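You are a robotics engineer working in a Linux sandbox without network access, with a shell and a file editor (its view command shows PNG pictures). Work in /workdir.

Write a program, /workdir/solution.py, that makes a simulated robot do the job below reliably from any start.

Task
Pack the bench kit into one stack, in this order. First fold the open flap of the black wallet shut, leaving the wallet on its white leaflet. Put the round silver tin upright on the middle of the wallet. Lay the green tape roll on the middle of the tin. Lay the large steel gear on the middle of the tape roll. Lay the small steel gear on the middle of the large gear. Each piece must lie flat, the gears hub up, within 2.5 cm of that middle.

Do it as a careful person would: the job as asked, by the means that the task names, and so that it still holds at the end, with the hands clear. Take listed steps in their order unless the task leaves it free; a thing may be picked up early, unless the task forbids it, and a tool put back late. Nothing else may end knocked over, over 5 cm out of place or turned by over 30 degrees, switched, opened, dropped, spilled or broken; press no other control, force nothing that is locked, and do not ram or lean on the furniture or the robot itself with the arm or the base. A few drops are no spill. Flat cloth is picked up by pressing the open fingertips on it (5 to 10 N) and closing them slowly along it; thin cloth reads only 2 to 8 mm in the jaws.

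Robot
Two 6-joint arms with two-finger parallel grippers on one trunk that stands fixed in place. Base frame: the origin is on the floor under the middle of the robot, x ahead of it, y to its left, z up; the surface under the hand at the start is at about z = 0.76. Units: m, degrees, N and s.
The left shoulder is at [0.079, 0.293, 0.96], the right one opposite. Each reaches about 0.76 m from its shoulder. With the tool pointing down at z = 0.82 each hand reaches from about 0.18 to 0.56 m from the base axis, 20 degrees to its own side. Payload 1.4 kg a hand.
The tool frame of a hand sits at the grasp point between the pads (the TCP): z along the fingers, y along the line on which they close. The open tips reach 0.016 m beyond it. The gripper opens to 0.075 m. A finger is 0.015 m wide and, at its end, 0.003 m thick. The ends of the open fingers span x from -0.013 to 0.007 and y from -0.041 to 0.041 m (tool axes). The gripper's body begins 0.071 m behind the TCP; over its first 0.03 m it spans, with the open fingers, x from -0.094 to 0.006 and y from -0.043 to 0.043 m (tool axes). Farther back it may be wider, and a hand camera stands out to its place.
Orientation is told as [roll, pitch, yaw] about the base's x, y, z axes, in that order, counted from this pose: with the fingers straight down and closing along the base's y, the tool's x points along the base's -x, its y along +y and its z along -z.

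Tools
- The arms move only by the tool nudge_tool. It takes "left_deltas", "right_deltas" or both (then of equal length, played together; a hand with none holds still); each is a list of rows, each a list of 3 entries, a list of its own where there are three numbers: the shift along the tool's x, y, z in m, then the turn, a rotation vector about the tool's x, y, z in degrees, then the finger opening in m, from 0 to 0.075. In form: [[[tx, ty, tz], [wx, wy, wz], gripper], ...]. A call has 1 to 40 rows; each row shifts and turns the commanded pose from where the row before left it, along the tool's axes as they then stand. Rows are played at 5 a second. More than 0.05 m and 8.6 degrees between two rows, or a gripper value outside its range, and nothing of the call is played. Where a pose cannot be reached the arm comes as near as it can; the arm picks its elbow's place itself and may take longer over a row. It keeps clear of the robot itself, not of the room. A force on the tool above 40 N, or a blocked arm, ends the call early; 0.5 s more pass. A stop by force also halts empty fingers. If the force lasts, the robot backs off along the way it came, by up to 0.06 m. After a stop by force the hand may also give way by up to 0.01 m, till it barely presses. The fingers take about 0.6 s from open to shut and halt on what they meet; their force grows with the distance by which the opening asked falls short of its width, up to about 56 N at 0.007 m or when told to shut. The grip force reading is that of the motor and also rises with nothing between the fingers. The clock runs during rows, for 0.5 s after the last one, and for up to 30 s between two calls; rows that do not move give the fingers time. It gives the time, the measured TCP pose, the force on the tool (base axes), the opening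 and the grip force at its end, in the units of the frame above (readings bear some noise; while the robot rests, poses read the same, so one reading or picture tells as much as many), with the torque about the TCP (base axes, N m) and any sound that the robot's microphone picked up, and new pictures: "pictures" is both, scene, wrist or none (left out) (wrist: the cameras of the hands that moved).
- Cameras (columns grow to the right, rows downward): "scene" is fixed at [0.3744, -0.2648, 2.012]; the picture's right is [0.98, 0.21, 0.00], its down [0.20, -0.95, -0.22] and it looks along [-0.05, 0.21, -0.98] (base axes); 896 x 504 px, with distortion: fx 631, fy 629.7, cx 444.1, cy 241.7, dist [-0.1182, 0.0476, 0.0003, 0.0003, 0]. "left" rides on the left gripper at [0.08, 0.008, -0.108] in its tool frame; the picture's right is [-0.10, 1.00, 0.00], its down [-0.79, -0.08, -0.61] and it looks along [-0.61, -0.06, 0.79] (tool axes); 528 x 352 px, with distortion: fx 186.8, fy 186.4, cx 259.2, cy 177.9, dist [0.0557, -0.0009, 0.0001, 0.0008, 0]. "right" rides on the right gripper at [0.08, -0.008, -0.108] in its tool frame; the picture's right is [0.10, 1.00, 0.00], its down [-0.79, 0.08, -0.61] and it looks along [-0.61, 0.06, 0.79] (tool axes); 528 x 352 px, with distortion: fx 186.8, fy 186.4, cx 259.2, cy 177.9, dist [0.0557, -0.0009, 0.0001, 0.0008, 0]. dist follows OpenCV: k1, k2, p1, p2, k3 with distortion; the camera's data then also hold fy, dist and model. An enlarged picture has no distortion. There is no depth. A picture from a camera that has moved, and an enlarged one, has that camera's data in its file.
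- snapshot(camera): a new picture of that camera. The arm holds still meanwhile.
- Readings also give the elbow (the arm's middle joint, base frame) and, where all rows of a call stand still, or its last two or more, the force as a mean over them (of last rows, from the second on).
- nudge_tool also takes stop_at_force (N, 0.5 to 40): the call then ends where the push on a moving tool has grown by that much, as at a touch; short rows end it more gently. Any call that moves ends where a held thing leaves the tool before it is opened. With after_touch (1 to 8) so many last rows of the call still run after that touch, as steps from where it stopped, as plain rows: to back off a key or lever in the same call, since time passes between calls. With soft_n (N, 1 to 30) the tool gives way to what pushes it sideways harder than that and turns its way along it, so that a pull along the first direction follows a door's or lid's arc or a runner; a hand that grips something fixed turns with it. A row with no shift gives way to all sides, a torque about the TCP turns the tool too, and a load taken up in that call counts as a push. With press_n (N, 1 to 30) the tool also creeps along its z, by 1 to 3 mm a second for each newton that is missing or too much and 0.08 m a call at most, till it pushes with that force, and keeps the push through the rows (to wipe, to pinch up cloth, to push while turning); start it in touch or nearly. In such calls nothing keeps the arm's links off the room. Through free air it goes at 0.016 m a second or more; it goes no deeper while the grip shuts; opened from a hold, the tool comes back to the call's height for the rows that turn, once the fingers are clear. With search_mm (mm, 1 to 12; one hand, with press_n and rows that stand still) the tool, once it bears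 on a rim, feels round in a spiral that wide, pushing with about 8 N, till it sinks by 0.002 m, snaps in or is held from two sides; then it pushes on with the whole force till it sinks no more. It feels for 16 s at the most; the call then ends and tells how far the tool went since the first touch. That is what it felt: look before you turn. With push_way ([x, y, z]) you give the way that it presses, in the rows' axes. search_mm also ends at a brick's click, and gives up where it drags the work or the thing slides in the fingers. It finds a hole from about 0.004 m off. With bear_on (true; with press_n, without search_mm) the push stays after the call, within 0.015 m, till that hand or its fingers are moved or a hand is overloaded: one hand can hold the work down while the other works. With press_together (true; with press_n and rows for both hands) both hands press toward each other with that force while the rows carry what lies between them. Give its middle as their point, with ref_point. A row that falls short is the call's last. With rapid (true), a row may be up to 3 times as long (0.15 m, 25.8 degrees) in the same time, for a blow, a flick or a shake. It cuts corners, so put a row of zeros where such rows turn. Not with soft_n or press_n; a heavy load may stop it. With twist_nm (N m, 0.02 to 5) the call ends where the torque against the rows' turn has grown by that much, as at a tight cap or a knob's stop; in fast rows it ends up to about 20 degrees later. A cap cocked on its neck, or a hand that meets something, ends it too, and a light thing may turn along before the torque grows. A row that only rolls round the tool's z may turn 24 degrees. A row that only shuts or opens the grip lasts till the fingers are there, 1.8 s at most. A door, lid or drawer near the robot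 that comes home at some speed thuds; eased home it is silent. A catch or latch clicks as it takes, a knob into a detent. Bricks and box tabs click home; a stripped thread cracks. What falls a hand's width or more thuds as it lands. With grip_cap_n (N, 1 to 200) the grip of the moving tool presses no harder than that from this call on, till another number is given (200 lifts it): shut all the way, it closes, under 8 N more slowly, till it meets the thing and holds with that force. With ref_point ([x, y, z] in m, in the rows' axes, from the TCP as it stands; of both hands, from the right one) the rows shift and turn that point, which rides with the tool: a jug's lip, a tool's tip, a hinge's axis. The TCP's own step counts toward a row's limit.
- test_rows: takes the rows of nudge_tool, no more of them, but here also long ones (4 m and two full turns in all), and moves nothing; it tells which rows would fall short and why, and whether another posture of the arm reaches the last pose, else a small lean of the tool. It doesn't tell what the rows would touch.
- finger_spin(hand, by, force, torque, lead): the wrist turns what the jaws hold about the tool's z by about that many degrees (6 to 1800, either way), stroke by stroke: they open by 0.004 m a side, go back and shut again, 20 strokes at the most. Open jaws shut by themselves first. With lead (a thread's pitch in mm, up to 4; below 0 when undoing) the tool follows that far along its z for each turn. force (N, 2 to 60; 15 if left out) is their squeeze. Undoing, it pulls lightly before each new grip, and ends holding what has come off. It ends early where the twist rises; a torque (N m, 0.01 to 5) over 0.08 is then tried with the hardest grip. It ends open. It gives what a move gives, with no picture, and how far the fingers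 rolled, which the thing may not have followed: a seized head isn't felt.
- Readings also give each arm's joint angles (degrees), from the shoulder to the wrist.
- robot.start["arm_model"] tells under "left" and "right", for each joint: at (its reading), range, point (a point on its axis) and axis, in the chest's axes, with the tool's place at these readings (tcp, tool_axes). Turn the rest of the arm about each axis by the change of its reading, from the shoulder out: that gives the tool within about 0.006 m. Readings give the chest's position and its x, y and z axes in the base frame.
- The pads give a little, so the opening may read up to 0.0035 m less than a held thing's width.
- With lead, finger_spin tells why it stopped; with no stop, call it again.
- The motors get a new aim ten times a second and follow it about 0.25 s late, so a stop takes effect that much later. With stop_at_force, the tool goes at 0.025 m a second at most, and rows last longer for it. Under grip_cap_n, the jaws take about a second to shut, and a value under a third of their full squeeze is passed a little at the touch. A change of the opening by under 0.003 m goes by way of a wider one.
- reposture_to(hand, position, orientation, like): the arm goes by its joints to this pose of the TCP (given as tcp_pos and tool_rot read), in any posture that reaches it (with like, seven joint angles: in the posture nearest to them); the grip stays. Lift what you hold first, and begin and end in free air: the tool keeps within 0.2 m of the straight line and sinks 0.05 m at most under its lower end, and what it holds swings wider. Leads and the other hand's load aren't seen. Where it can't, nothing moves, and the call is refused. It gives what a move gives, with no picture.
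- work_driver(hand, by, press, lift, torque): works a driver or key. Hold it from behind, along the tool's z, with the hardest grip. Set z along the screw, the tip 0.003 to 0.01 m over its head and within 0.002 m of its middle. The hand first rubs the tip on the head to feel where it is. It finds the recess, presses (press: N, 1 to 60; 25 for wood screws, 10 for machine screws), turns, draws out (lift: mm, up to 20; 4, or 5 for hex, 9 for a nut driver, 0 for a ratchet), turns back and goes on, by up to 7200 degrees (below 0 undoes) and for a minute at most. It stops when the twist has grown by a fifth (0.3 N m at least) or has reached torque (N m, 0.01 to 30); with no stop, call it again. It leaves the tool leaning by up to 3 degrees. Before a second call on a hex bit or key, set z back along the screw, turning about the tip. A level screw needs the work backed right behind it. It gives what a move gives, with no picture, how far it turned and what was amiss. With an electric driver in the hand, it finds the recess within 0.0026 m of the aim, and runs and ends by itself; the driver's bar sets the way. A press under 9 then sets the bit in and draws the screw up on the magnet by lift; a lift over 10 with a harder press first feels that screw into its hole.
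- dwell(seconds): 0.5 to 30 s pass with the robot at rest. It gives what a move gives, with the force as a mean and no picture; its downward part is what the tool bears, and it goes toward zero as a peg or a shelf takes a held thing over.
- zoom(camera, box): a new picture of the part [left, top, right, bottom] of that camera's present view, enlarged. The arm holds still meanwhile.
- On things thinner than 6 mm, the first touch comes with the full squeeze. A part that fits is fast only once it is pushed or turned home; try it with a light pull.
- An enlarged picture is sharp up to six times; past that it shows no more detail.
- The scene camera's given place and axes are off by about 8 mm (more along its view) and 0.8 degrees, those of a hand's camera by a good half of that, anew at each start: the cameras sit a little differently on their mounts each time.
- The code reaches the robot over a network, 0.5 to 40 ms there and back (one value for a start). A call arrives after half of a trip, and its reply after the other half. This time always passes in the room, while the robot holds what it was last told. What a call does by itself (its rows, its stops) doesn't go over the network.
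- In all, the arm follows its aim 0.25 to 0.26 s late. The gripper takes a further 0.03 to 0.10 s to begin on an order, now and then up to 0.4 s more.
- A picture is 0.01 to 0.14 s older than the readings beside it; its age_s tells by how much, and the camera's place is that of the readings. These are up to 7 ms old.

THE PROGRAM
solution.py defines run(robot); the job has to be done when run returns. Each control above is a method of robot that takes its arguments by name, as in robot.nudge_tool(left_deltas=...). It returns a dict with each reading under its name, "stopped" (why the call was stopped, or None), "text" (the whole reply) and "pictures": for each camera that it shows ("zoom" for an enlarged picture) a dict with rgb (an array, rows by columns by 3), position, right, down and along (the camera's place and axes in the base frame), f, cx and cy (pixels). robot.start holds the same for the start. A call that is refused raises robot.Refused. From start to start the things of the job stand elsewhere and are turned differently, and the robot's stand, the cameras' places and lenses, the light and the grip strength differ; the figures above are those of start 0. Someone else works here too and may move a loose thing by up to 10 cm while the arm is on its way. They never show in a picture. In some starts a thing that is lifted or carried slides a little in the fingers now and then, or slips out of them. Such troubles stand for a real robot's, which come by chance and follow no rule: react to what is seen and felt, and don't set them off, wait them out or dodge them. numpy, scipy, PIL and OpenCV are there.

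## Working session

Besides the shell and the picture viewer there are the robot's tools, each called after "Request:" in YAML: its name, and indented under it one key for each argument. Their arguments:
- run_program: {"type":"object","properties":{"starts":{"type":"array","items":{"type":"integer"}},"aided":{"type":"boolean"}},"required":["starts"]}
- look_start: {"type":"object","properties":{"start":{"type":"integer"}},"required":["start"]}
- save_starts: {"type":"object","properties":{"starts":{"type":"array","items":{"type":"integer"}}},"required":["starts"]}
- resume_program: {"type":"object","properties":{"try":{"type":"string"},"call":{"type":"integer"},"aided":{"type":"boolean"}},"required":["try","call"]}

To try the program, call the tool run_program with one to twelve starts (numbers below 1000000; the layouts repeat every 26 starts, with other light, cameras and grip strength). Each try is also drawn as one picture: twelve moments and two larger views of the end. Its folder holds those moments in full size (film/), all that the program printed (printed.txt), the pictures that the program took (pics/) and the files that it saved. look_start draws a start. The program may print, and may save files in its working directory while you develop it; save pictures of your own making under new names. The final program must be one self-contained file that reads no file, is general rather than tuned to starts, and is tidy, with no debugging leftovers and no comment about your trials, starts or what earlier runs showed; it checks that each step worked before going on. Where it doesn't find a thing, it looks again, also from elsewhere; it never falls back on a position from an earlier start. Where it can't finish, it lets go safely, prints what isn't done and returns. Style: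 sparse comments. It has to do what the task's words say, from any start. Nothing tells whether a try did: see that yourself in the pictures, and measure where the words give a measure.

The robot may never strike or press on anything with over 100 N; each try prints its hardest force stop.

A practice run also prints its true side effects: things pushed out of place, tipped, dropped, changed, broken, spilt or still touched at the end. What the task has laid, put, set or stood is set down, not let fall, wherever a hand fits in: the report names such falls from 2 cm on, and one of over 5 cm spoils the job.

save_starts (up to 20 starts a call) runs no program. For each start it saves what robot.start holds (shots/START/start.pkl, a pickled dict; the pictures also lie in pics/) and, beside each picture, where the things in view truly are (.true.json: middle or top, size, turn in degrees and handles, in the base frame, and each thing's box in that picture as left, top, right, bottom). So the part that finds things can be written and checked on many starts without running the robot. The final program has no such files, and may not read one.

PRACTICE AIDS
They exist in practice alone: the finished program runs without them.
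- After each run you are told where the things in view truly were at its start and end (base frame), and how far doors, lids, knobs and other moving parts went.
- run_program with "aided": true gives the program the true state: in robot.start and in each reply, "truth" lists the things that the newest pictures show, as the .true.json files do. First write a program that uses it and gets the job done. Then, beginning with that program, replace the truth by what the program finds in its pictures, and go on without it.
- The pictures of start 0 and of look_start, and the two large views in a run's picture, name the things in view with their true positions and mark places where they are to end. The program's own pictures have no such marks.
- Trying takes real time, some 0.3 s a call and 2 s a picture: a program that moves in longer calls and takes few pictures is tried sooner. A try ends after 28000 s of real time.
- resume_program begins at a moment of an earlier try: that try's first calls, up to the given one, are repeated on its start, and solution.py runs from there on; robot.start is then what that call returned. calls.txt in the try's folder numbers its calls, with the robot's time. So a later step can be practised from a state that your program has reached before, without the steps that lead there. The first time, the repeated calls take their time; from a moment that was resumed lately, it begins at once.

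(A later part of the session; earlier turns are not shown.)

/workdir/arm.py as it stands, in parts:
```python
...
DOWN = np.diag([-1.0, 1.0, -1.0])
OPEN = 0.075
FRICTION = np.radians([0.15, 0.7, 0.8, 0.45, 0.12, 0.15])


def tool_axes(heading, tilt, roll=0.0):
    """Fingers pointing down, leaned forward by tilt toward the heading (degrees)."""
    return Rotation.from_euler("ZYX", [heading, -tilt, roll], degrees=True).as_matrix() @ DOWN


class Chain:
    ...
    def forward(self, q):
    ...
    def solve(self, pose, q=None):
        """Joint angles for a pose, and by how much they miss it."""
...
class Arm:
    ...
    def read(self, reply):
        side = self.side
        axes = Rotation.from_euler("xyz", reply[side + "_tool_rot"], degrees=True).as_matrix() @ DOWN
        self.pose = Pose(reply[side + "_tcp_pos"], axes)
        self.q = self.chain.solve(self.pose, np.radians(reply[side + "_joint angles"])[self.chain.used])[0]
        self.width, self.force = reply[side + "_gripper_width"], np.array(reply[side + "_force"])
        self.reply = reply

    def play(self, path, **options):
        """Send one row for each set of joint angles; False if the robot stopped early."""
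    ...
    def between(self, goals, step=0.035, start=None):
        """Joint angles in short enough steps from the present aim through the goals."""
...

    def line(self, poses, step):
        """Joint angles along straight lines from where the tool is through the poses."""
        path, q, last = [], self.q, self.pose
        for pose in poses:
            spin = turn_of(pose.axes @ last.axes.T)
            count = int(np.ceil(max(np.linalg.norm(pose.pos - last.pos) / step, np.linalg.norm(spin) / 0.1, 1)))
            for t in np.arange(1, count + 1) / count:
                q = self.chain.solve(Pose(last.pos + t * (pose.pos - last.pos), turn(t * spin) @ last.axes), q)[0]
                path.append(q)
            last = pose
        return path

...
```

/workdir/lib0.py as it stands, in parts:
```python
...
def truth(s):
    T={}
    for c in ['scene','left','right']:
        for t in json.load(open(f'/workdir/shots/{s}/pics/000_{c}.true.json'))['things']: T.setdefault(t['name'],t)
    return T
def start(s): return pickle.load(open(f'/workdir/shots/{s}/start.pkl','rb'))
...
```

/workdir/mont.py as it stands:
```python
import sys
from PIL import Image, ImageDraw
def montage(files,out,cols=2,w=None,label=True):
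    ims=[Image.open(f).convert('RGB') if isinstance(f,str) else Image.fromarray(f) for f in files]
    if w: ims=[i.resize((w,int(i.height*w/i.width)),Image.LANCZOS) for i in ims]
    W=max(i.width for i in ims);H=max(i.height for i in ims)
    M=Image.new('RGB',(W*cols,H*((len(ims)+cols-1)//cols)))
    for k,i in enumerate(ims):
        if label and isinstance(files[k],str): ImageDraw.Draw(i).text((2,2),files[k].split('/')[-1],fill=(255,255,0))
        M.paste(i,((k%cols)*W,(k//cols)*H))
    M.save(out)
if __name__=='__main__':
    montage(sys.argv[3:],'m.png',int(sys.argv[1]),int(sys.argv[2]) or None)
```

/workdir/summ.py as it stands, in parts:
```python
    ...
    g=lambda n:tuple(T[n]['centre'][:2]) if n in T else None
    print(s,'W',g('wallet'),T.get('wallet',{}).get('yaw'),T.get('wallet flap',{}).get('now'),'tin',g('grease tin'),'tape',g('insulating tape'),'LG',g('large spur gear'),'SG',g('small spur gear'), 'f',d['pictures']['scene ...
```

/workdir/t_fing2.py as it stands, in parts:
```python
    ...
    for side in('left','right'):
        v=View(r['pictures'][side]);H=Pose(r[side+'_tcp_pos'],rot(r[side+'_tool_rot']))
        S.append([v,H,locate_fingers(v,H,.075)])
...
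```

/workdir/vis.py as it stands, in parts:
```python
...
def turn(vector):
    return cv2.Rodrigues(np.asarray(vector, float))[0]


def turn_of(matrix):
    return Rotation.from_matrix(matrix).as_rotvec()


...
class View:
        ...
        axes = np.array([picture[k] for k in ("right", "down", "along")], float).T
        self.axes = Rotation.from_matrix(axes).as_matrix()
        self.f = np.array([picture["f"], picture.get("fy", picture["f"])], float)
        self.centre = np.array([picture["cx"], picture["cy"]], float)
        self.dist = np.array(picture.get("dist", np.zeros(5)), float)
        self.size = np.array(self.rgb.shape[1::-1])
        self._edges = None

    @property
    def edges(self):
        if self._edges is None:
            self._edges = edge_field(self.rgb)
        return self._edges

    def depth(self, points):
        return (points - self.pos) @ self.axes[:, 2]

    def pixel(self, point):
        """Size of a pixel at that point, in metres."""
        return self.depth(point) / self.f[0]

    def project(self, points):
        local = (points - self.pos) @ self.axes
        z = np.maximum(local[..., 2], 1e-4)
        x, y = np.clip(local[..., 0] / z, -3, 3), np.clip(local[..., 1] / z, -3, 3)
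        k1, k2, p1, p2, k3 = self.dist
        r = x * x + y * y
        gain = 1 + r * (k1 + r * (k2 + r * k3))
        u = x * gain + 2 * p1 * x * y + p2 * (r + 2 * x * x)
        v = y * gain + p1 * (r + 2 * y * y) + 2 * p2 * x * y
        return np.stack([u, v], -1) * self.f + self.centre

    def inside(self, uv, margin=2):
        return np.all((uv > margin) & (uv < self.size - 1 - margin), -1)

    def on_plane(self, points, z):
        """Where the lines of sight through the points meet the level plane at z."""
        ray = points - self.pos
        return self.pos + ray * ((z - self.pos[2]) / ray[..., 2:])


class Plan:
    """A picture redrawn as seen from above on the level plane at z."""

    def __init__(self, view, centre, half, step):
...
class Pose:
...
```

```bash
cd /workdir && cat > t_q.py <<'E'
import pickle,numpy as np
from arm import *
np.set_printoptions(precision=2,suppress=True,linewidth=220)
st,D=pickle.load(open('runs/008_start22/data.pkl','rb'))
c=Chain(st,'left')
for i,(tag,aim,q,F,M,raw) in enumerate(D):
    raw=np.array(raw)[c.used]
    if (tag in('creep1','creep2') and i%2==0) or i>225:
        print(i,tag,'aim',np.degrees(aim)[1:4],'q-aim',np.degrees(q-aim),'raw-q',raw-np.degrees(q),'err',(c.forward(q)[0].pos-c.forward(aim)[0].pos)*1e3)
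E
python3 t_q.py
```

```text
2 creep1 aim [48.31 54.95 41.48] q-aim [ 0.13 -0.16 -0.85  0.67  0.47  0.22] raw-q [ 0.02 -0.05  0.1  -0.15  0.02 -0.  ] err [ 0.62 -0.48  5.65]
4 creep1 aim [48.61 54.95 41.48] q-aim [ 0.11 -0.54  0.67 -0.38  0.45  0.2 ] raw-q [ 0.05  0.13 -0.22  0.09  0.03  0.02] err [-0.57  0.41  1.74]
6 creep1 aim [48.91 54.95 41.48] q-aim [ 0.07 -0.77  0.74 -0.52  0.19  0.25] raw-q [-0.02  0.06 -0.09  0.14 -0.   -0.04] err [-0.35 -0.21  3.73]
8 creep1 aim [49.21 54.95 41.48] q-aim [ 0.02 -0.95  0.8  -0.4   0.12  0.29] raw-q [ 0.03  0.04 -0.06  0.02 -0.03 -0.08] err [-0.71  0.26  4.92]
10 creep1 aim [49.51 54.95 41.48] q-aim [ 0.04 -1.21  0.81 -0.45  0.07  0.22] raw-q [ 0.01  0.1  -0.16  0.07  0.02 -0.01] err [-0.46 -0.17  7.41]
12 creep1 aim [49.81 54.95 41.48] q-aim [-0.   -0.83  0.41 -0.13  0.02 -0.14] raw-q [ 0.06  0.02 -0.06 -0.05  0.07  0.05] err [-0.2   0.29  5.69]
14 creep1 aim [50.11 54.95 41.48] q-aim [ 0.02 -0.64  0.29  0.    0.13 -0.12] raw-q [ 0.03  0.03 -0.14  0.02 -0.04 -0.07] err [-0.32  0.44  4.38]
16 creep1 aim [50.41 54.95 41.48] q-aim [ 0.09 -0.96  0.35 -0.04  0.11 -0.14] raw-q [-0.04  0.05 -0.2   0.06 -0.03  0.06] err [-0.43 -0.32  7.16]
18 creep1 aim [50.71 54.95 41.48] q-aim [ 0.06 -0.76  0.23  0.07  0.1  -0.17] raw-q [-0.    0.15 -0.29  0.14 -0.01  0.08] err [-0.43  0.02  5.74]
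20 creep1 aim [50.41 54.95 41.48] q-aim [ 0.05 -0.39  0.35 -0.21  0.14 -0.1 ] raw-q [ 0.01  0.08 -0.2   0.13 -0.06 -0.09] err [-0.13  0.08  1.96]
22 creep1 aim [50.11 54.95 41.48] q-aim [ 0.04 -0.01 -0.81  0.48  0.14 -0.11] raw-q [ 0.02  0.   -0.04  0.04 -0.05 -0.08] err [ 1.28 -0.56  4.28]
24 creep1 aim [49.81 54.95 41.48] q-aim [ 0.08  0.2   0.14 -0.29  0.16 -0.07] raw-q [-0.02  0.09 -0.09  0.01 -0.08 -0.12] err [ 0.2  -0.41 -2.31]
26 creep1 aim [49.51 54.95 41.48] q-aim [ 0.01  0.57 -0.51  0.28  0.02 -0.13] raw-q [ 0.05 -0.08  0.15 -0.17 -0.03  0.04] err [ 0.34 -0.07 -2.89]
28 creep1 aim [49.21 54.95 41.48] q-aim [ 0.06  0.76 -0.39  0.48  0.05 -0.09] raw-q [-0.    0.03 -0.16  0.04  0.04 -0.  ] err [-1.11  0.16 -5.78]
30 creep1 aim [48.91 54.95 41.48] q-aim [ 0.07  0.86  0.19 -0.2   0.1  -0.16] raw-q [-0.02  0.13 -0.24  0.11 -0.02  0.07] err [-0.85  0.09 -9.07]
32 creep1 aim [48.61 54.95 41.48] q-aim [ 0.08  1.05 -0.27  0.17  0.11 -0.15] raw-q [-0.03  0.04 -0.09  0.05 -0.02  0.06] err [-0.67 -0.09 -8.76]
34 creep1 aim [48.31 54.95 41.48] q-aim [ 0.08  0.77  0.35 -0.17  0.11 -0.15] raw-q [-0.02  0.02 -0.11 -0.01  0.08  0.07] err [-1.38  0.32 -9.25]
36 creep1 aim [48.01 54.95 41.48] q-aim [ 0.05  0.9  -0.25  0.4   0.09 -0.18] raw-q [ 0.01  0.09 -0.1   0.02 -0.   -0.01] err [-1.17  0.53 -7.84]
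38 creep1 aim [47.71 54.95 41.48] q-aim [ 0.04  1.07 -0.12  0.3   0.14 -0.11] raw-q [ 0.02  0.12 -0.23  0.12 -0.05 -0.08] err [ -1.26   0.83 -10.13]
40 creep1 aim [47.41 54.95 41.48] q-aim [ 0.06  0.81  0.18 -0.04  0.16 -0.08] raw-q [-0.01  0.08 -0.23  0.16 -0.07 -0.  ] err [-1.03  0.42 -8.83]
42 creep1 aim [47.11 54.95 41.48] q-aim [-0.03  0.85 -0.09 -0.11  0.   -0.16] raw-q [ 0.09  0.04 -0.06  0.03  0.09  0.08] err [ 0.42  0.3  -7.42]
44 creep1 aim [46.81 54.95 41.48] q-aim [-0.04  1.11 -0.11 -0.05 -0.   -0.17] raw-q [ 0.09 -0.02 -0.04  0.07  0.09  0.08] err [ 0.17  0.48 -9.92]
46 creep1 aim [46.51 54.95 41.48] q-aim [ 0.06  0.9   0.16 -0.11  0.1  -0.17] raw-q [-0.    0.09 -0.21  0.13 -0.01  0.08] err [-0.65  0.15 -9.52]
48 creep1 aim [46.81 54.95 41.48] q-aim [ 0.11  0.68  0.07 -0.1   0.13 -0.13] raw-q [ 0.05  0.01 -0.12  0.12 -0.04  0.04] err [-0.53 -0.42 -6.82]
50 creep1 aim [47.11 54.95 41.48] q-aim [ 0.07  0.2   0.68 -0.44  0.16 -0.08] raw-q [-0.02  0.09 -0.14  0.16 -0.08 -0.01] err [-0.98  0.3  -5.42]
52 creep1 aim [47.41 54.95 41.48] q-aim [-0.03  0.02  0.53 -0.3  -0.   -0.17] raw-q [-0.01 -0.03  0.02  0.01  0.09  0.08] err [-0.53  0.82 -2.93]
54 creep1 aim [47.71 54.95 41.48] q-aim [ 0.03 -0.24  0.03  0.26  0.14 -0.11] raw-q [ 0.03  0.03  0.02 -0.04 -0.05 -0.07] err [-0.76  0.63  1.67]
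56 creep1 aim [48.01 54.95 41.48] q-aim [ 0.02 -0.64  0.48 -0.19  0.03 -0.12] raw-q [ 0.04  0.13 -0.23  0.2  -0.04  0.04] err [-0.58  0.33  3.56]
58 creep2 aim [48.01 55.35 41.48] q-aim [-0.02 -0.58  0.14 -0.2   0.01 -0.16] raw-q [-0.02  0.07 -0.09  0.02  0.08  0.07] err [0.77 0.   5.14]
60 creep2 aim [48.01 55.75 41.48] q-aim [ 0.06 -0.48  0.11 -0.28  0.05 -0.09] raw-q [-0.01 -0.03  0.04 -0.1   0.03  0.  ] err [ 0.73 -0.83  4.41]
62 creep2 aim [48.01 56.15 41.48] q-aim [-0.02 -0.48  0.11 -0.29  0.01 -0.16] raw-q [ 0.08  0.07 -0.17  0.11  0.08  0.07] err [ 1.11 -0.17  4.37]
64 creep2 aim [48.01 56.55 41.48] q-aim [ 0.01 -0.45 -0.13 -0.07  0.12 -0.13] raw-q [ 0.05  0.04 -0.12  0.09 -0.04  0.04] err [ 1.2  -0.22  5.22]
66 creep2 aim [48.01 56.95 41.48] q-aim [ 0.03 -0.37  0.28 -0.35  0.03 -0.11] raw-q [ 0.03 -0.04  0.07 -0.03  0.05  0.03] err [ 0.51 -0.37  2.46]
68 creep2 aim [48.01 57.35 41.48] q-aim [-0.03 -0.48  0.23 -0.3   0.   -0.16] raw-q [-0.01  0.17 -0.28  0.21 -0.01  0.08] err [0.83 0.07 3.68]
70 creep2 aim [48.01 57.75 41.48] q-aim [ 0.   -0.29 -0.06 -0.3   0.02 -0.13] raw-q [ 0.05  0.08 -0.09  0.02 -0.03  0.05] err [ 1.56 -0.71  3.6 ]
72 creep2 aim [48.01 58.15 41.48] q-aim [ 0.02 -0.27 -0.39  0.22  0.03 -0.12] raw-q [ 0.04  0.06 -0.16  0.    0.06  0.03] err [ 0.92 -0.49  4.6 ]
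74 creep2 aim [48.01 58.55 41.48] q-aim [ 0.03 -0.29  0.15 -0.2   0.04 -0.11] raw-q [ 0.02  0.08 -0.3   0.22  0.05  0.02] err [ 0.38 -0.37  2.19]
76 creep2 aim [48.01 58.15 41.48] q-aim [ 0.01 -0.17 -0.25  0.16  0.02 -0.13] raw-q [ 0.05  0.06 -0.11 -0.05  0.07  0.04] err [ 0.52 -0.19  2.8 ]
78 creep2 aim [48.01 57.75 41.48] q-aim [-0.   -0.1  -0.15  0.1   0.02 -0.14] raw-q [ 0.06 -0.01 -0.1   0.02  0.07  0.05] err [ 0.36 -0.01  1.7 ]
80 creep2 aim [48.01 57.35 41.48] q-aim [-0.09 -0.02 -0.45  0.02  0.03 -0.12] raw-q [ 0.04  0.11 -0.1   0.1  -0.04 -0.06] err [2.03 0.07 2.88]
82 creep2 aim [48.01 56.95 41.48] q-aim [-0.01 -0.02 -0.05  0.11  0.01 -0.14] raw-q [ 0.07  0.11 -0.1   0.    0.07  0.06] err [-0.09  0.33  0.26]
84 creep2 aim [48.01 56.55 41.48] q-aim [ 0.03 -0.05  0.12  0.08  0.03 -0.11] raw-q [ 0.03  0.04 -0.17  0.14  0.05  0.03] err [-0.7   0.28 -0.38]
86 creep2 aim [48.01 56.15 41.48] q-aim [ 0.08  0.1   0.21  0.04  0.06 -0.07] raw-q [-0.02 -0.11  0.23 -0.12  0.03 -0.01] err [-1.19  0.03 -2.33]
88 creep2 aim [48.01 55.75 41.48] q-aim [ 0.12 -0.05  0.13  0.17  0.03 -0.12] raw-q [ 0.04  0.04 -0.08  0.05  0.06  0.04] err [-1.47 -0.33 -0.59]
90 creep2 aim [48.01 55.35 41.48] q-aim [ 0.03 -0.02 -0.03  0.2   0.04 -0.11] raw-q [ 0.02  0.01 -0.02  0.02 -0.05  0.02] err [-0.63  0.2   0.04]
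92 creep2 aim [48.01 54.95 41.48] q-aim [ 0.02 -0.02 -0.05 -0.08  0.03 -0.12] raw-q [ 0.03  0.01 -0.01 -0.   -0.05  0.03] err [ 0.43 -0.27  0.66]
94 creep2 aim [48.01 54.55 41.48] q-aim [ 0.05 -0.09 -0.1   0.34  0.05 -0.09] raw-q [ 0.    0.08 -0.05 -0.02  0.04  0.01] err [-0.91  0.14  0.87]
96 creep2 aim [48.01 54.15 41.48] q-aim [ 0.05 -0.07 -0.14  0.26  0.05 -0.1 ] raw-q [ 0.    0.06 -0.01 -0.04  0.04  0.01] err [-0.52 -0.05  1.06]
98 creep2 aim [48.01 53.75 41.48] q-aim [ 0.14 -0.05  0.08 -0.08  0.04 -0.11] raw-q [ 0.02  0.04 -0.03 -0.    0.04  0.02] err [-0.52 -1.05  0.15]
100 creep2 aim [48.01 53.35 41.48] q-aim [ 0.06 -0.13 -0.32  0.3   0.06 -0.09] raw-q [-0.    0.02 -0.03  0.02  0.03  0.  ] err [-0.11 -0.36  2.73]
102 creep2 aim [48.01 52.95 41.48] q-aim [ 0.15 -0.09  0.25 -0.01  0.15 -0.1 ] raw-q [ 0.01  0.08 -0.1   0.03 -0.06 -0.09] err [-1.17 -0.48 -0.7 ]
104 creep2 aim [48.01 53.35 41.48] q-aim [-0.05 -0.16  0.9  -0.49 -0.01 -0.17] raw-q [ 0.    0.15 -0.25  0.11 -0.01 -0.01] err [-0.91  1.14 -3.17]
106 creep2 aim [48.01 53.75 41.48] q-aim [ 0.03 -0.08 -0.24  0.17  0.04 -0.11] raw-q [ 0.02  0.07 -0.11  0.05  0.05  0.02] err [ 0.18 -0.25  1.95]
108 creep2 aim [48.01 54.15 41.48] q-aim [-0.04 -0.01  0.09 -0.13 -0.   -0.17] raw-q [-0.01  0.   -0.05 -0.05  0.09  0.08] err [ 0.38  0.35 -0.23]
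110 creep2 aim [48.01 54.55 41.48] q-aim [ 0.02 -0.02  0.09 -0.02  0.03 -0.12] raw-q [ 0.04  0.01 -0.04 -0.06  0.06  0.04] err [-0.21  0.14 -0.33]
112 creep2 aim [48.01 54.95 41.48] q-aim [ 0.07 -0.01  0.1  -0.14  0.06 -0.08] raw-q [-0.01  0.   -0.05  0.05  0.03 -0.01] err [-0.07 -0.47 -0.24]
226 hold aim [51.01 54.95 41.48] q-aim [ 0.02 -0.73  0.22 -0.14  0.08 -0.04] raw-q [ 0.04  0.02 -0.07  0.06  0.01  0.05] err [ 0.49 -0.15  5.92]
227 ramp1_1 aim [48.01 54.95 41.48] q-aim [ 0.1   1.29  0.16 -0.1   0.13  0.03] raw-q [ 0.05  0.   -0.02  0.02  0.05 -0.02] err [ -1.47   0.03 -13.24]
228 hold aim [48.01 54.95 41.48] q-aim [ 0.13  1.13  0.21 -0.09  0.15  0.06] raw-q [ 0.02  0.06 -0.07  0.01  0.04 -0.04] err [ -1.67  -0.17 -12.04]
229 ramp1_1 aim [45.01 54.95 41.48] q-aim [ 0.16  0.65  0.32 -0.32  0.18  0.06] raw-q [-0.    0.14 -0.27  0.14  0.01 -0.05] err [-0.6  -0.91 -7.71]
230 hold aim [45.01 54.95 41.48] q-aim [ 0.15  0.68  0.27 -0.3   0.18  0.06] raw-q [ 0.    0.11 -0.22  0.12  0.01 -0.05] err [-0.5  -0.91 -7.71]
231 ramp1_1 aim [48.01 54.95 41.48] q-aim [ 0.19 -0.3  -1.02  0.46  0.13  0.01] raw-q [-0.03  0.09 -0.14  0.16  0.06 -0.  ] err [ 1.23 -2.37  8.36]
232 hold aim [48.01 54.95 41.48] q-aim [ 0.18 -0.31 -1.01  0.47  0.13  0.01] raw-q [-0.02  0.1  -0.14  0.14  0.06  0.01] err [ 1.23 -2.27  8.46]
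233 ramp1_3 aim [51.01 54.95 41.48] q-aim [ 0.18 -0.47 -0.4   0.23  0.22  0.01] raw-q [-0.02  0.06 -0.25  0.19 -0.03 -0.  ] err [ 0.58 -1.65  6.62]
234 hold aim [51.01 54.95 41.48] q-aim [ 0.18 -0.47 -0.43  0.25  0.22  0.01] raw-q [-0.02  0.06 -0.23  0.17 -0.03 -0.  ] err [ 0.58 -1.65  6.72]
235 ramp1_3 aim [48.01 54.95 41.48] q-aim [ 0.04  0.96  0.39 -0.3   0.2  -0.02] raw-q [ 0.02  0.03 -0.04  0.02 -0.01  0.04] err [ -0.87   0.73 -11.14]
236 hold aim [48.01 54.95 41.48] q-aim [ 0.1   0.96  0.38 -0.28  0.23  0.03] raw-q [-0.05  0.03 -0.03  0.   -0.05 -0.02] err [ -1.17   0.23 -11.04]
237 ramp1_3 aim [45.01 54.95 41.48] q-aim [-0.08  0.81 -0.02  0.06  0.06  0.04] raw-q [ 0.03  0.08 -0.03 -0.04  0.03 -0.02] err [ 0.1   0.99 -7.81]
238 hold aim [45.01 54.95 41.48] q-aim [-0.04  0.77  0.08  0.01  0.12 -0.01] raw-q [-0.01  0.02 -0.03  0.01  0.07  0.02] err [-0.1   0.89 -7.91]
239 ramp1_3 aim [48.01 54.95 41.48] q-aim [-0.01 -0.99  0.71 -0.37  0.13  0.01] raw-q [ 0.07 -0.02  0.14 -0.11 -0.04  0.  ] err [-0.28  0.73  5.76]
240 hold aim [48.01 54.95 41.48] q-aim [ 0.09 -0.91  0.81 -0.35  0.23  0.01] raw-q [-0.03 -0.    0.04 -0.03 -0.04 -0.  ] err [-1.07  0.33  4.36]
241 ramp1_10 aim [51.01 54.95 41.48] q-aim [ 0.2  -1.31  1.04 -0.68  0.23  0.03] raw-q [-0.04  0.    0.   -0.1  -0.04 -0.02] err [-0.71 -1.15  7.42]
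242 hold aim [51.01 54.95 41.48] q-aim [ 0.19 -1.33  1.07 -0.69  0.22  0.02] raw-q [-0.04  0.02  0.07 -0.09 -0.04 -0.01] err [-0.72 -1.05  7.42]
243 ramp1_10 aim [48.01 54.95 41.48] q-aim [-0.03  1.4  -0.21  0.26  0.22  0.01] raw-q [-0.02 -0.01 -0.04 -0.04 -0.03  0.01] err [ -0.77   1.43 -12.64]
244 hold aim [48.01 54.95 41.48] q-aim [-0.02  1.29 -0.04  0.1   0.22  0.01] raw-q [-0.03  0.1  -0.22  0.12 -0.03 -0.  ] err [ -0.77   1.33 -12.34]
245 ramp1_10 aim [45.01 54.95 41.48] q-aim [-0.05  1.34 -0.42  0.43  0.11 -0.02] raw-q [ 0.    0.05 -0.03 -0.01  0.07  0.03] err [ -0.1    0.99 -11.11]
246 hold aim [45.01 54.95 41.48] q-aim [-0.06  1.35 -0.45  0.44  0.1  -0.03] raw-q [ 0.02  0.04 -0.   -0.02  0.08  0.04] err [ -0.     1.09 -11.11]
247 ramp1_10 aim [48.01 54.95 41.48] q-aim [-0.02 -0.78  0.1  -0.26  0.11 -0.16] raw-q [-0.02  0.07 -0.25  0.18 -0.02 -0.03] err [1.32 0.03 7.46]
248 hold aim [48.01 54.95 41.48] q-aim [ 0.02 -0.75  0.15 -0.25  0.13 -0.12] raw-q [ 0.04  0.14 -0.2   0.17 -0.04 -0.06] err [ 0.93 -0.17  6.76]
249 ramp1_30 aim [51.01 54.95 41.48] q-aim [ 0.04 -0.49 -0.35  0.28  0.14 -0.1 ] raw-q [ 0.01  0.08 -0.11  0.03 -0.05  0.01] err [ 0.79 -0.35  6.32]
250 hold aim [51.01 54.95 41.48] q-aim [ 0.04 -0.49 -0.35  0.28  0.14 -0.1 ] raw-q [ 0.01  0.08 -0.11  0.03 -0.05  0.01] err [ 0.79 -0.35  6.32]
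251 ramp1_30 aim [48.01 54.95 41.48] q-aim [-0.01  1.14 -0.26  0.18  0.11 -0.14] raw-q [-0.04  0.05 -0.19  0.14 -0.03  0.06] err [-0.27  0.73 -9.64]
252 hold aim [48.01 54.95 41.48] q-aim [ 0.03  1.15 -0.32  0.21  0.13 -0.11] raw-q [ 0.03  0.04 -0.14  0.11 -0.05  0.03] err [-0.37  0.43 -9.54]
253 ramp1_30 aim [45.01 54.95 41.48] q-aim [ 0.04  1.03  0.09 -0.27  0.15 -0.11] raw-q [ 0.01  0.06 -0.04 -0.01 -0.06  0.02] err [  0.4   -0.11 -10.01]
254 hold aim [45.01 54.95 41.48] q-aim [ 0.03  1.01  0.19 -0.35  0.14 -0.11] raw-q [ 0.02  0.08 -0.14  0.07 -0.05  0.03] err [  0.4   -0.01 -10.31]
255 ramp1_30 aim [48.01 54.95 41.48] q-aim [ 0.   -0.8   0.27 -0.22  0.12 -0.14] raw-q [ 0.05  0.09 -0.12 -0.07 -0.03  0.05] err [0.52 0.23 6.46]
256 hold aim [48.01 54.95 41.48] q-aim [ 0.   -0.8   0.29 -0.24  0.12 -0.14] raw-q [ 0.05  0.09 -0.14 -0.04 -0.03  0.05] err [0.52 0.23 6.36]
257 ramp2_1 aim [48.01 57.95 41.48] q-aim [-0.   -0.37 -0.13 -0.04  0.12 -0.14] raw-q [-0.04  0.06 -0.02 -0.04 -0.03 -0.05] err [ 1.19 -0.1   4.4 ]
258 hold aim [48.01 57.95 41.48] q-aim [-0.02 -0.37  0.07 -0.15  0.11 -0.15] raw-q [-0.03  0.06 -0.12  0.07 -0.02 -0.04] err [0.89 0.2  3.3 ]
259 ramp2_1 aim [48.01 54.95 41.48] q-aim [-0.11 -0.26  0.28  0.23  0.01 -0.14] raw-q [ 0.06  0.05 -0.13  0.09 -0.03 -0.04] err [-0.97  1.93  0.36]
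260 hold aim [48.01 54.95 41.48] q-aim [-0.1  -0.26  0.32  0.19 -0.04 -0.21] raw-q [ 0.05  0.15 -0.18  0.13  0.02  0.03] err [-1.08  1.73  0.16]
261 ramp2_1 aim [48.01 51.95 41.48] q-aim [-0.03 -0.37  0.2   0.12  0.   -0.16] raw-q [-0.01  0.06 -0.16  0.1   0.09  0.08] err [-0.68  0.89  2.12]
262 hold aim [48.01 51.95 41.48] q-aim [-0.05 -0.37  0.26  0.06 -0.01 -0.18] raw-q [ 0.    0.06 -0.21  0.16  0.1  -0.01] err [-0.58  0.99  1.82]
263 ramp2_1 aim [48.01 54.95 41.48] q-aim [-0.12 -0.25 -0.11  0.01  0.01 -0.15] raw-q [-0.02  0.14 -0.25  0.11 -0.02 -0.03] err [1.13 0.93 3.06]
264 hold aim [48.01 54.95 41.48] q-aim [-0.12 -0.25 -0.13  0.03  0.01 -0.15] raw-q [ 0.08  0.14 -0.22  0.09  0.08 -0.03] err [1.12 0.93 3.16]
265 ramp2_3 aim [48.01 57.95 41.48] q-aim [-0.01 -0.02 -0.34 -0.09  0.01 -0.15] raw-q [ 0.07  0.01 -0.11  0.01  0.08  0.06] err [ 1.69 -0.6   2.4 ]
266 hold aim [48.01 57.95 41.48] q-aim [-0.01 -0.05 -0.29 -0.11  0.01 -0.14] raw-q [ 0.06  0.04 -0.16  0.03  0.07  0.06] err [ 1.59 -0.6   2.4 ]
267 ramp2_3 aim [48.01 54.95 41.48] q-aim [ 0.02 -0.23  0.05  0.13  0.03 -0.12] raw-q [ 0.03  0.12 -0.3   0.19  0.06  0.03] err [-0.48  0.23  1.66]
268 hold aim [48.01 54.95 41.48] q-aim [-0.01 -0.19 -0.05  0.18  0.07 -0.07] raw-q [-0.03  0.08 -0.21  0.14  0.02 -0.02] err [-0.17  0.53  1.76]
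269 ramp2_3 aim [48.01 51.95 41.48] q-aim [-0.09 -0.02  0.15  0.22  0.03 -0.13] raw-q [ 0.04  0.01 -0.   -0.    0.06  0.04] err [-0.68  1.59 -1.18]
270 hold aim [48.01 51.95 41.48] q-aim [-0.09 -0.12  0.33  0.05  0.03 -0.13] raw-q [ 0.05  0.11 -0.18  0.17  0.06  0.05] err [-0.58  1.59 -0.98]
271 ramp2_3 aim [48.01 54.95 41.48] q-aim [-0.04  0.43 -1.23  0.35  0.06 -0.09] raw-q [-0.01 -0.04  0.08 -0.13  0.03  0.  ] err [ 2.92 -0.87  2.86]
272 hold aim [48.01 54.95 41.48] q-aim [-0.04  0.3  -0.98  0.13  0.06 -0.09] raw-q [-0.01  0.09 -0.17  0.09  0.03  0.  ] err [ 2.93 -0.87  2.96]
273 ramp2_10 aim [48.01 57.95 41.48] q-aim [ 0.07  0.43 -0.29  0.11  0.15 -0.08] raw-q [-0.01  0.06  0.03 -0.09  0.03 -0.01] err [ 0.19 -0.3  -2.5 ]
274 hold aim [48.01 57.95 41.48] q-aim [ 0.07  0.43 -0.29  0.11  0.15 -0.08] raw-q [-0.01  0.06  0.04  0.01  0.03 -0.01] err [ 0.19 -0.3  -2.5 ]
275 ramp2_10 aim [48.01 54.95 41.48] q-aim [-0.01  0.26  0.17  0.22  0.01 -0.15] raw-q [ 0.07  0.03 -0.02 -0.    0.07  0.06] err [-1.37  1.03 -3.94]
276 hold aim [48.01 54.95 41.48] q-aim [ 0.02  0.17  0.13  0.14  0.03 -0.12] raw-q [ 0.03  0.12 -0.09  0.07  0.05  0.03] err [-1.07  0.53 -2.74]
277 ramp2_10 aim [48.01 51.95 41.48] q-aim [ 0.04  0.11  0.12 -0.08  0.14 -0.11] raw-q [ 0.02 -0.02 -0.07 -0.   -0.06  0.02] err [-0.08  0.19 -1.68]
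278 hold aim [48.01 51.95 41.48] q-aim [ 0.04  0.08  0.17 -0.1   0.15 -0.11] raw-q [ 0.01  0.01 -0.02  0.02 -0.06  0.02] err [-0.18  0.19 -1.68]
279 ramp2_10 aim [48.01 54.95 41.48] q-aim [ 0.09  0.06 -0.32  0.31  0.17 -0.07] raw-q [-0.03  0.03 -0.13  0.01 -0.08 -0.02] err [-0.17 -0.27  0.86]
280 hold aim [48.01 54.95 41.48] q-aim [ 0.08  0.04 -0.27  0.28  0.16 -0.07] raw-q [-0.02  0.05 -0.18  0.04  0.02 -0.01] err [-0.17 -0.17  0.76]
281 ramp2_30 aim [48.01 57.95 41.48] q-aim [ 0.1   0.21  0.14  0.    0.17 -0.05] raw-q [-0.04 -0.02  0.01 -0.08 -0.08 -0.03] err [-0.91  0.   -2.8 ]
282 hold aim [48.01 57.95 41.48] q-aim [ 0.1   0.09  0.39 -0.23  0.17 -0.05] raw-q [ 0.06  0.1  -0.24  0.15 -0.08 -0.03] err [-0.91  0.   -2.8 ]
283 ramp2_30 aim [48.01 54.95 41.48] q-aim [-0.01 -0.05  0.14  0.17  0.17 -0.07] raw-q [-0.03  0.04 -0.09  0.05 -0.08 -0.02] err [-0.67  1.13 -0.64]
284 hold aim [48.01 54.95 41.48] q-aim [-0.01 -0.05  0.12  0.19  0.17 -0.07] raw-q [-0.03  0.04 -0.07  0.03 -0.08 -0.02] err [-0.67  1.13 -0.54]
285 ramp2_30 aim [48.01 51.95 41.48] q-aim [-0.03 -0.08 -0.45  0.68  0.17 -0.08] raw-q [-0.02  0.07 -0.1   0.04 -0.08 -0.01] err [-0.48  1.19  2.32]
286 hold aim [48.01 51.95 41.48] q-aim [-0.02 -0.06 -0.51  0.72  0.17 -0.07] raw-q [-0.03  0.05 -0.04 -0.    0.01 -0.01] err [-0.48  1.09  2.42]
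287 ramp2_30 aim [48.01 54.95 41.48] q-aim [ 0.01  0.11 -0.23  0.17  0.19 -0.04] raw-q [ 0.04 -0.02  0.07 -0.05  0.   -0.04] err [0.33 0.33 0.06]
288 hold aim [48.01 54.95 41.48] q-aim [ 0.01  0.11 -0.23  0.17  0.19 -0.04] raw-q [ 0.04 -0.02  0.07 -0.05  0.   -0.04] err [0.33 0.33 0.06]
```

```bash
cd /workdir
python3 - <<'E'
import pickle,numpy as np
from lib0 import *
st=start(0)
for k,v in st['arm_model']['left'].items(): print(k,np.round(v,3).tolist())
T=truth(0)
for n in ('wallet','wallet flap','parts leaflet','grease tin','large spur gear'): print(T[n])
E
python3 - <<'E'
import sys; sys.path.insert(0,'/workdir')
import numpy as np,cv2
from vis import *
from lib0 import start,truth
from mont import montage
ims=[]
for s in range(26):
    st=start(s);T=truth(s);v=View(st['pictures']['scene'])
    c=np.array(T['wallet flap']['pivot']);
    p=Plan(v,np.array([c[0],c[1],.77]),.2,.00125)
    im=np.ascontiguousarray(p.rgb.transpose(1,0,2)[::-1,::-1])
    cv2.putText(im,'%d (%.2f %.2f)'%(s,c[0],c[1]),(3,14),0,.5,(255,255,0),1)
    ims.append(im)
montage(ims[:13],'/workdir/m1.png',5);montage(ims[13:],'/workdir/m2.png',5)
E
```

```text
at [20.72, 20.0, 0.0, 88.88, 70.95, 90.33, 20.53]
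range [[-148.0, 173.0], [-88.0, 118.0], [0.0, 0.0], [2.0, 175.0], [-88.0, 88.0], [2.0, 178.0], [-118.0, 118.0]]
point [[0.06, 0.3, -0.041], [0.079, 0.293, 0.0], [0.079, 0.293, 0.0], [0.163, 0.261, 0.248], [0.398, 0.172, 0.226], [0.435, 0.158, 0.152], [0.398, 0.172, 0.116]]
axis [[0.0, 0.0, -1.0], [0.354, 0.935, 0.0], [0.0, 0.0, 0.0], [0.354, 0.935, 0.0], [0.354, 0.935, 0.0], [0.935, -0.354, 0.003], [-0.005, -0.004, 1.0]]Traceback (most recent call last):
  File "<stdin>", line 4, in <module>
    return _wrapfunc(a, 'round', decimals=decimals, out=out)
    return _wrapit(obj, method, *args, **kwds)
    result = getattr(arr, method)(*args, **kwds)
numpy._core._exceptions._UFuncOutputCastingError: Cannot cast ufunc 'multiply' output from dtype('float64') to dtype('bool') with casting rule 'same_kind'
```

View /workdir/m1.png

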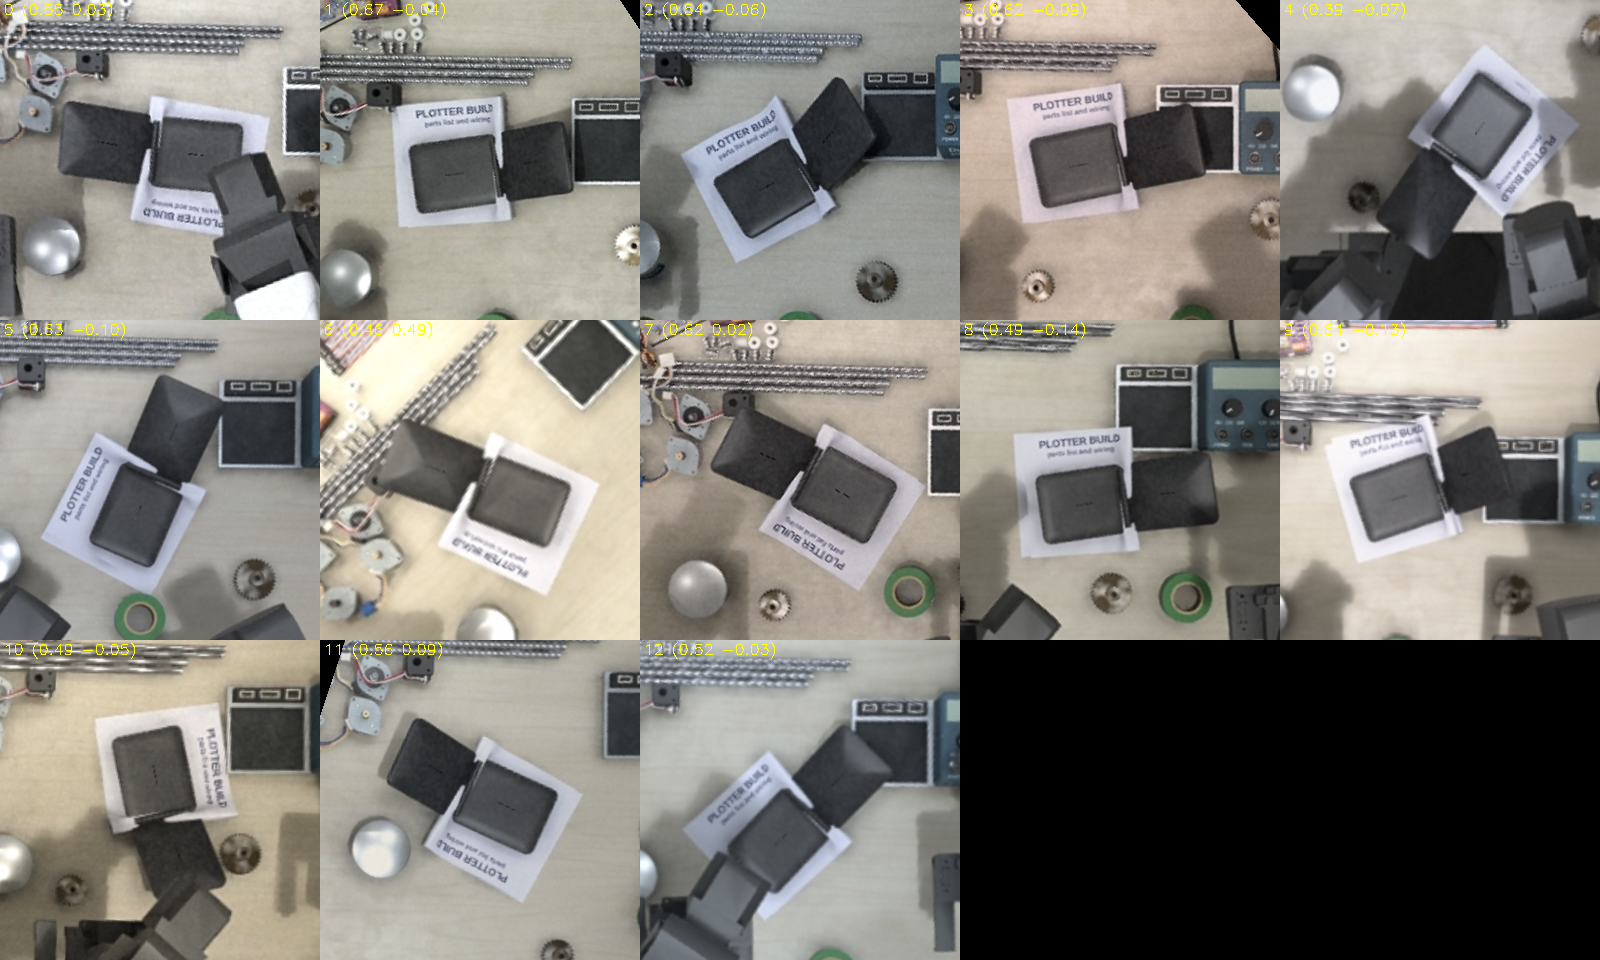

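View /workdir/m2.png

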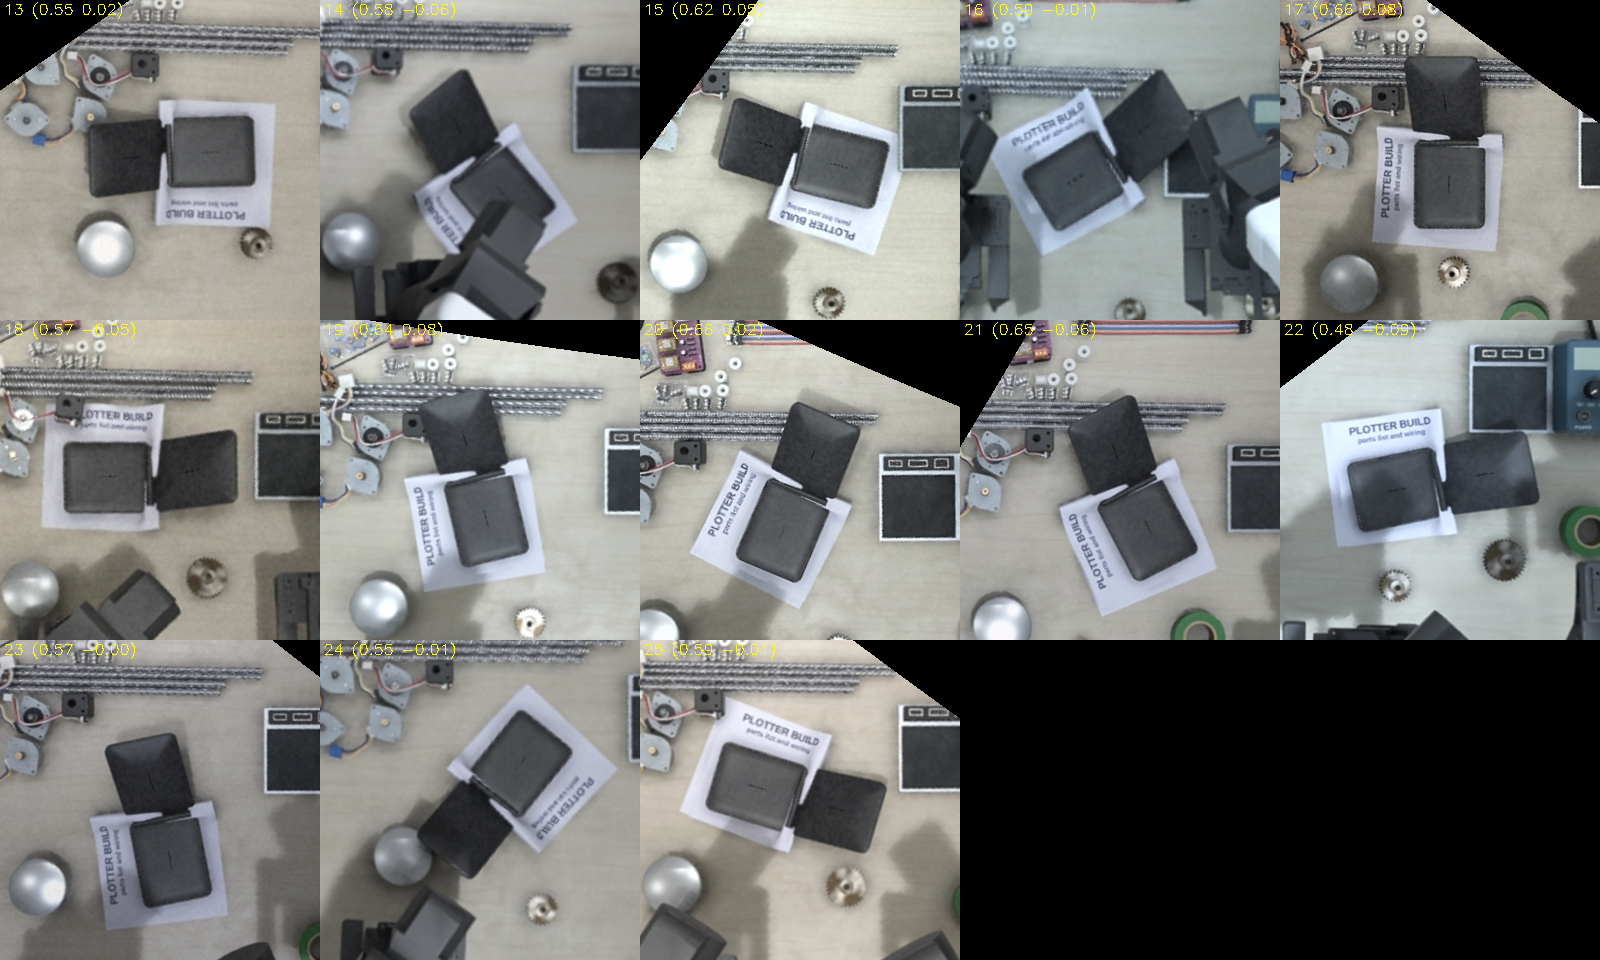

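```bash
cd /workdir && python3 - <<'E'
import re
s=open('arm.py').read()
s=s.replace('FRICTION = np.radians([0.15, 0.7, 0.8, 0.45, 0.12, 0.15])\n','')
s=s.replace('''def tool_axes(heading, tilt, roll=0.0):
    """Fingers pointing down, leaned forward by tilt toward the heading (degrees)."""
    return Rotation.from_euler("ZYX", [heading, -tilt, roll], degrees=True).as_matrix() @ DOWN
''','''def tool_axes(heading, tilt, spin=0.0):
    """Fingers pointing down, leaned by tilt toward the heading, then spun about themselves (degrees)."""
    return Rotation.from_euler("ZYZ", [heading, -tilt, spin], degrees=True).as_matrix() @ DOWN
''')
i=s.index('    def line(self, poses, step):')
s=s[:i]+'''    @property
    def aimed(self):
        return self.chain.forward(self.aim)[0]

    def line(self, poses, step):
        """Joint angles along straight lines from the present aim through the poses."""
        path, q, last = [], self.aim, self.aimed
        for pose in poses:
            spin = turn_of(pose.axes @ last.axes.T)
            count = int(np.ceil(max(np.linalg.norm(pose.pos - last.pos) / step, np.linalg.norm(spin) / 0.1, 1)))
            for t in np.arange(1, count + 1) / count:
                q = self.chain.solve(Pose(last.pos + t * (pose.pos - last.pos), turn(t * spin) @ last.axes), q)[0]
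                path.append(q)
            last = pose
        return path

    def move(self, *poses, step=0.02, **options):
        return self.play(self.between(self.line(poses, step), 0.048), **options)

    def shift(self, by, step=0.02, **options):
        aimed = self.aimed
        return self.move(Pose(aimed.pos + by, aimed.axes), step=step, **options)

    def settle(self, pos, level=0.0007, height=0.003, tries=8):
        """Move the aim on until the soft joints have brought the tool to a place."""
        for _ in range(tries):
            miss = pos - self.pose.pos
            if np.hypot(*miss[:2]) < level and abs(miss[2]) < height:
                return True
            self.shift(miss * [0.75, 0.75, 0.8 * (abs(miss[2]) >= height)], 0.004)
        return False

    def grip(self, opening, **options):
        self.opening = float(np.clip(opening, 0, OPEN))
        return self.play([self.aim] * 2, **options)
'''
open('arm.py','w').write(s)
from lib0 import *
T=truth(0)
for n in ('wallet','wallet flap','parts leaflet','grease tin','large spur gear'): print(T[n])
E
cat > solution.py <<'E'
import sys; sys.path.insert(0,'/workdir')
from arm import *
import pickle
np.set_printoptions(precision=1,suppress=True,linewidth=200)
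def things(r): return {t['name']:t for t in r.get('truth',[])}
def run(robot):
    sys.stdout=open('log.txt','w')
    a=Arm(robot,'left'); b=Arm(robot,'right')
    b.play(b.between([np.radians([-70,5,92,62,90,0])]))
    T=things(robot.snapshot(camera='scene'))
    for x,y,tilt in ((.36,.05,10),(.42,.04,25),(.45,.05,40)):
        h=np.degrees(np.arctan2(y-.3,x-.06))
        for z in (.86,.81,.785):
            P=Pose([x,y,z],tool_axes(h,tilt)); a.move(P)
            print('arrive',(a.pose.pos-P.pos)*1e3)
            for i in range(8):
                if a.settle(P.pos,tries=1): break
                print('   ',(a.pose.pos-P.pos)*1e3,'lag',(a.pose.pos-a.aimed.pos)*1e3)
        for i in range(16):
            m=P.pos-a.pose.pos
            a.shift([.5*m[0],.5*m[1],-.0025],.0025)
            print(' down',(a.pose.pos-[x,y,.76])*1e3,'lag',(a.pose.pos-a.aimed.pos)*1e3,'F',a.force,a.reply['stopped'])
        for i in range(8):
            a.shift([0,0,.005],.005)
            print(' up',(a.pose.pos-[x,y,.76])*1e3,'lag',(a.pose.pos-a.aimed.pos)*1e3,'F',a.force,a.reply['stopped'])
        a.shift([0,0,.09])
    sys.stdout.close(); sys.stdout=sys.__stdout__
E
```

```text
{'name': 'wallet', 'centre': [0.545, -0.023, 0.767], 'size': [0.11, 0.088, 0.009], 'yaw': 85.0, 'tilt': 2, 'foot_top_z': [0.761, 0.774], 'box': [534, 245, 586, 309]}
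{'name': 'wallet flap', 'centre': [0.555, 0.08, 0.791], 'moves': 'turns', 'axis': [-1.0, 0.09, 0.0], 'pivot': [0.55, 0.03, 0.77], 'now': 149.8, 'shut_open': [0.0, 175.0], 'box': [547, 195, 605, 256]}
{'name': 'parts leaflet', 'centre': [0.529, -0.025, 0.762], 'corners': [[0.617, 0.032, 0.765], [0.464, 0.057, 0.77], [0.439, -0.087, 0.76], [0.593, -0.113, 0.76]], 'top_z': 0.778, 'own_corners': [[0.593, -0.113, 0.76], [0.596, -0.102, 0.761], [0.443, -0.077, 0.763], [0.439, -0.087, 0.76]], 'lies_open': 0.52, 'box': [506, 230, 599, 327]}
{'name': 'grease tin', 'centre': [0.43, 0.15, 0.773], 'size': [0.069, 0.069, 0.026], 'yaw': -90.0, 'tilt': 0, 'foot_top_z': [0.76, 0.786], 'box': [502, 187, 531, 202]}
{'name': 'large spur gear', 'centre': [0.478, -0.168, 0.768], 'size': [0.052, 0.052, 0.016], 'yaw': -59.0, 'tilt': 0, 'foot_top_z': [0.76, 0.776], 'box': [499, 329, 525, 355]}
```

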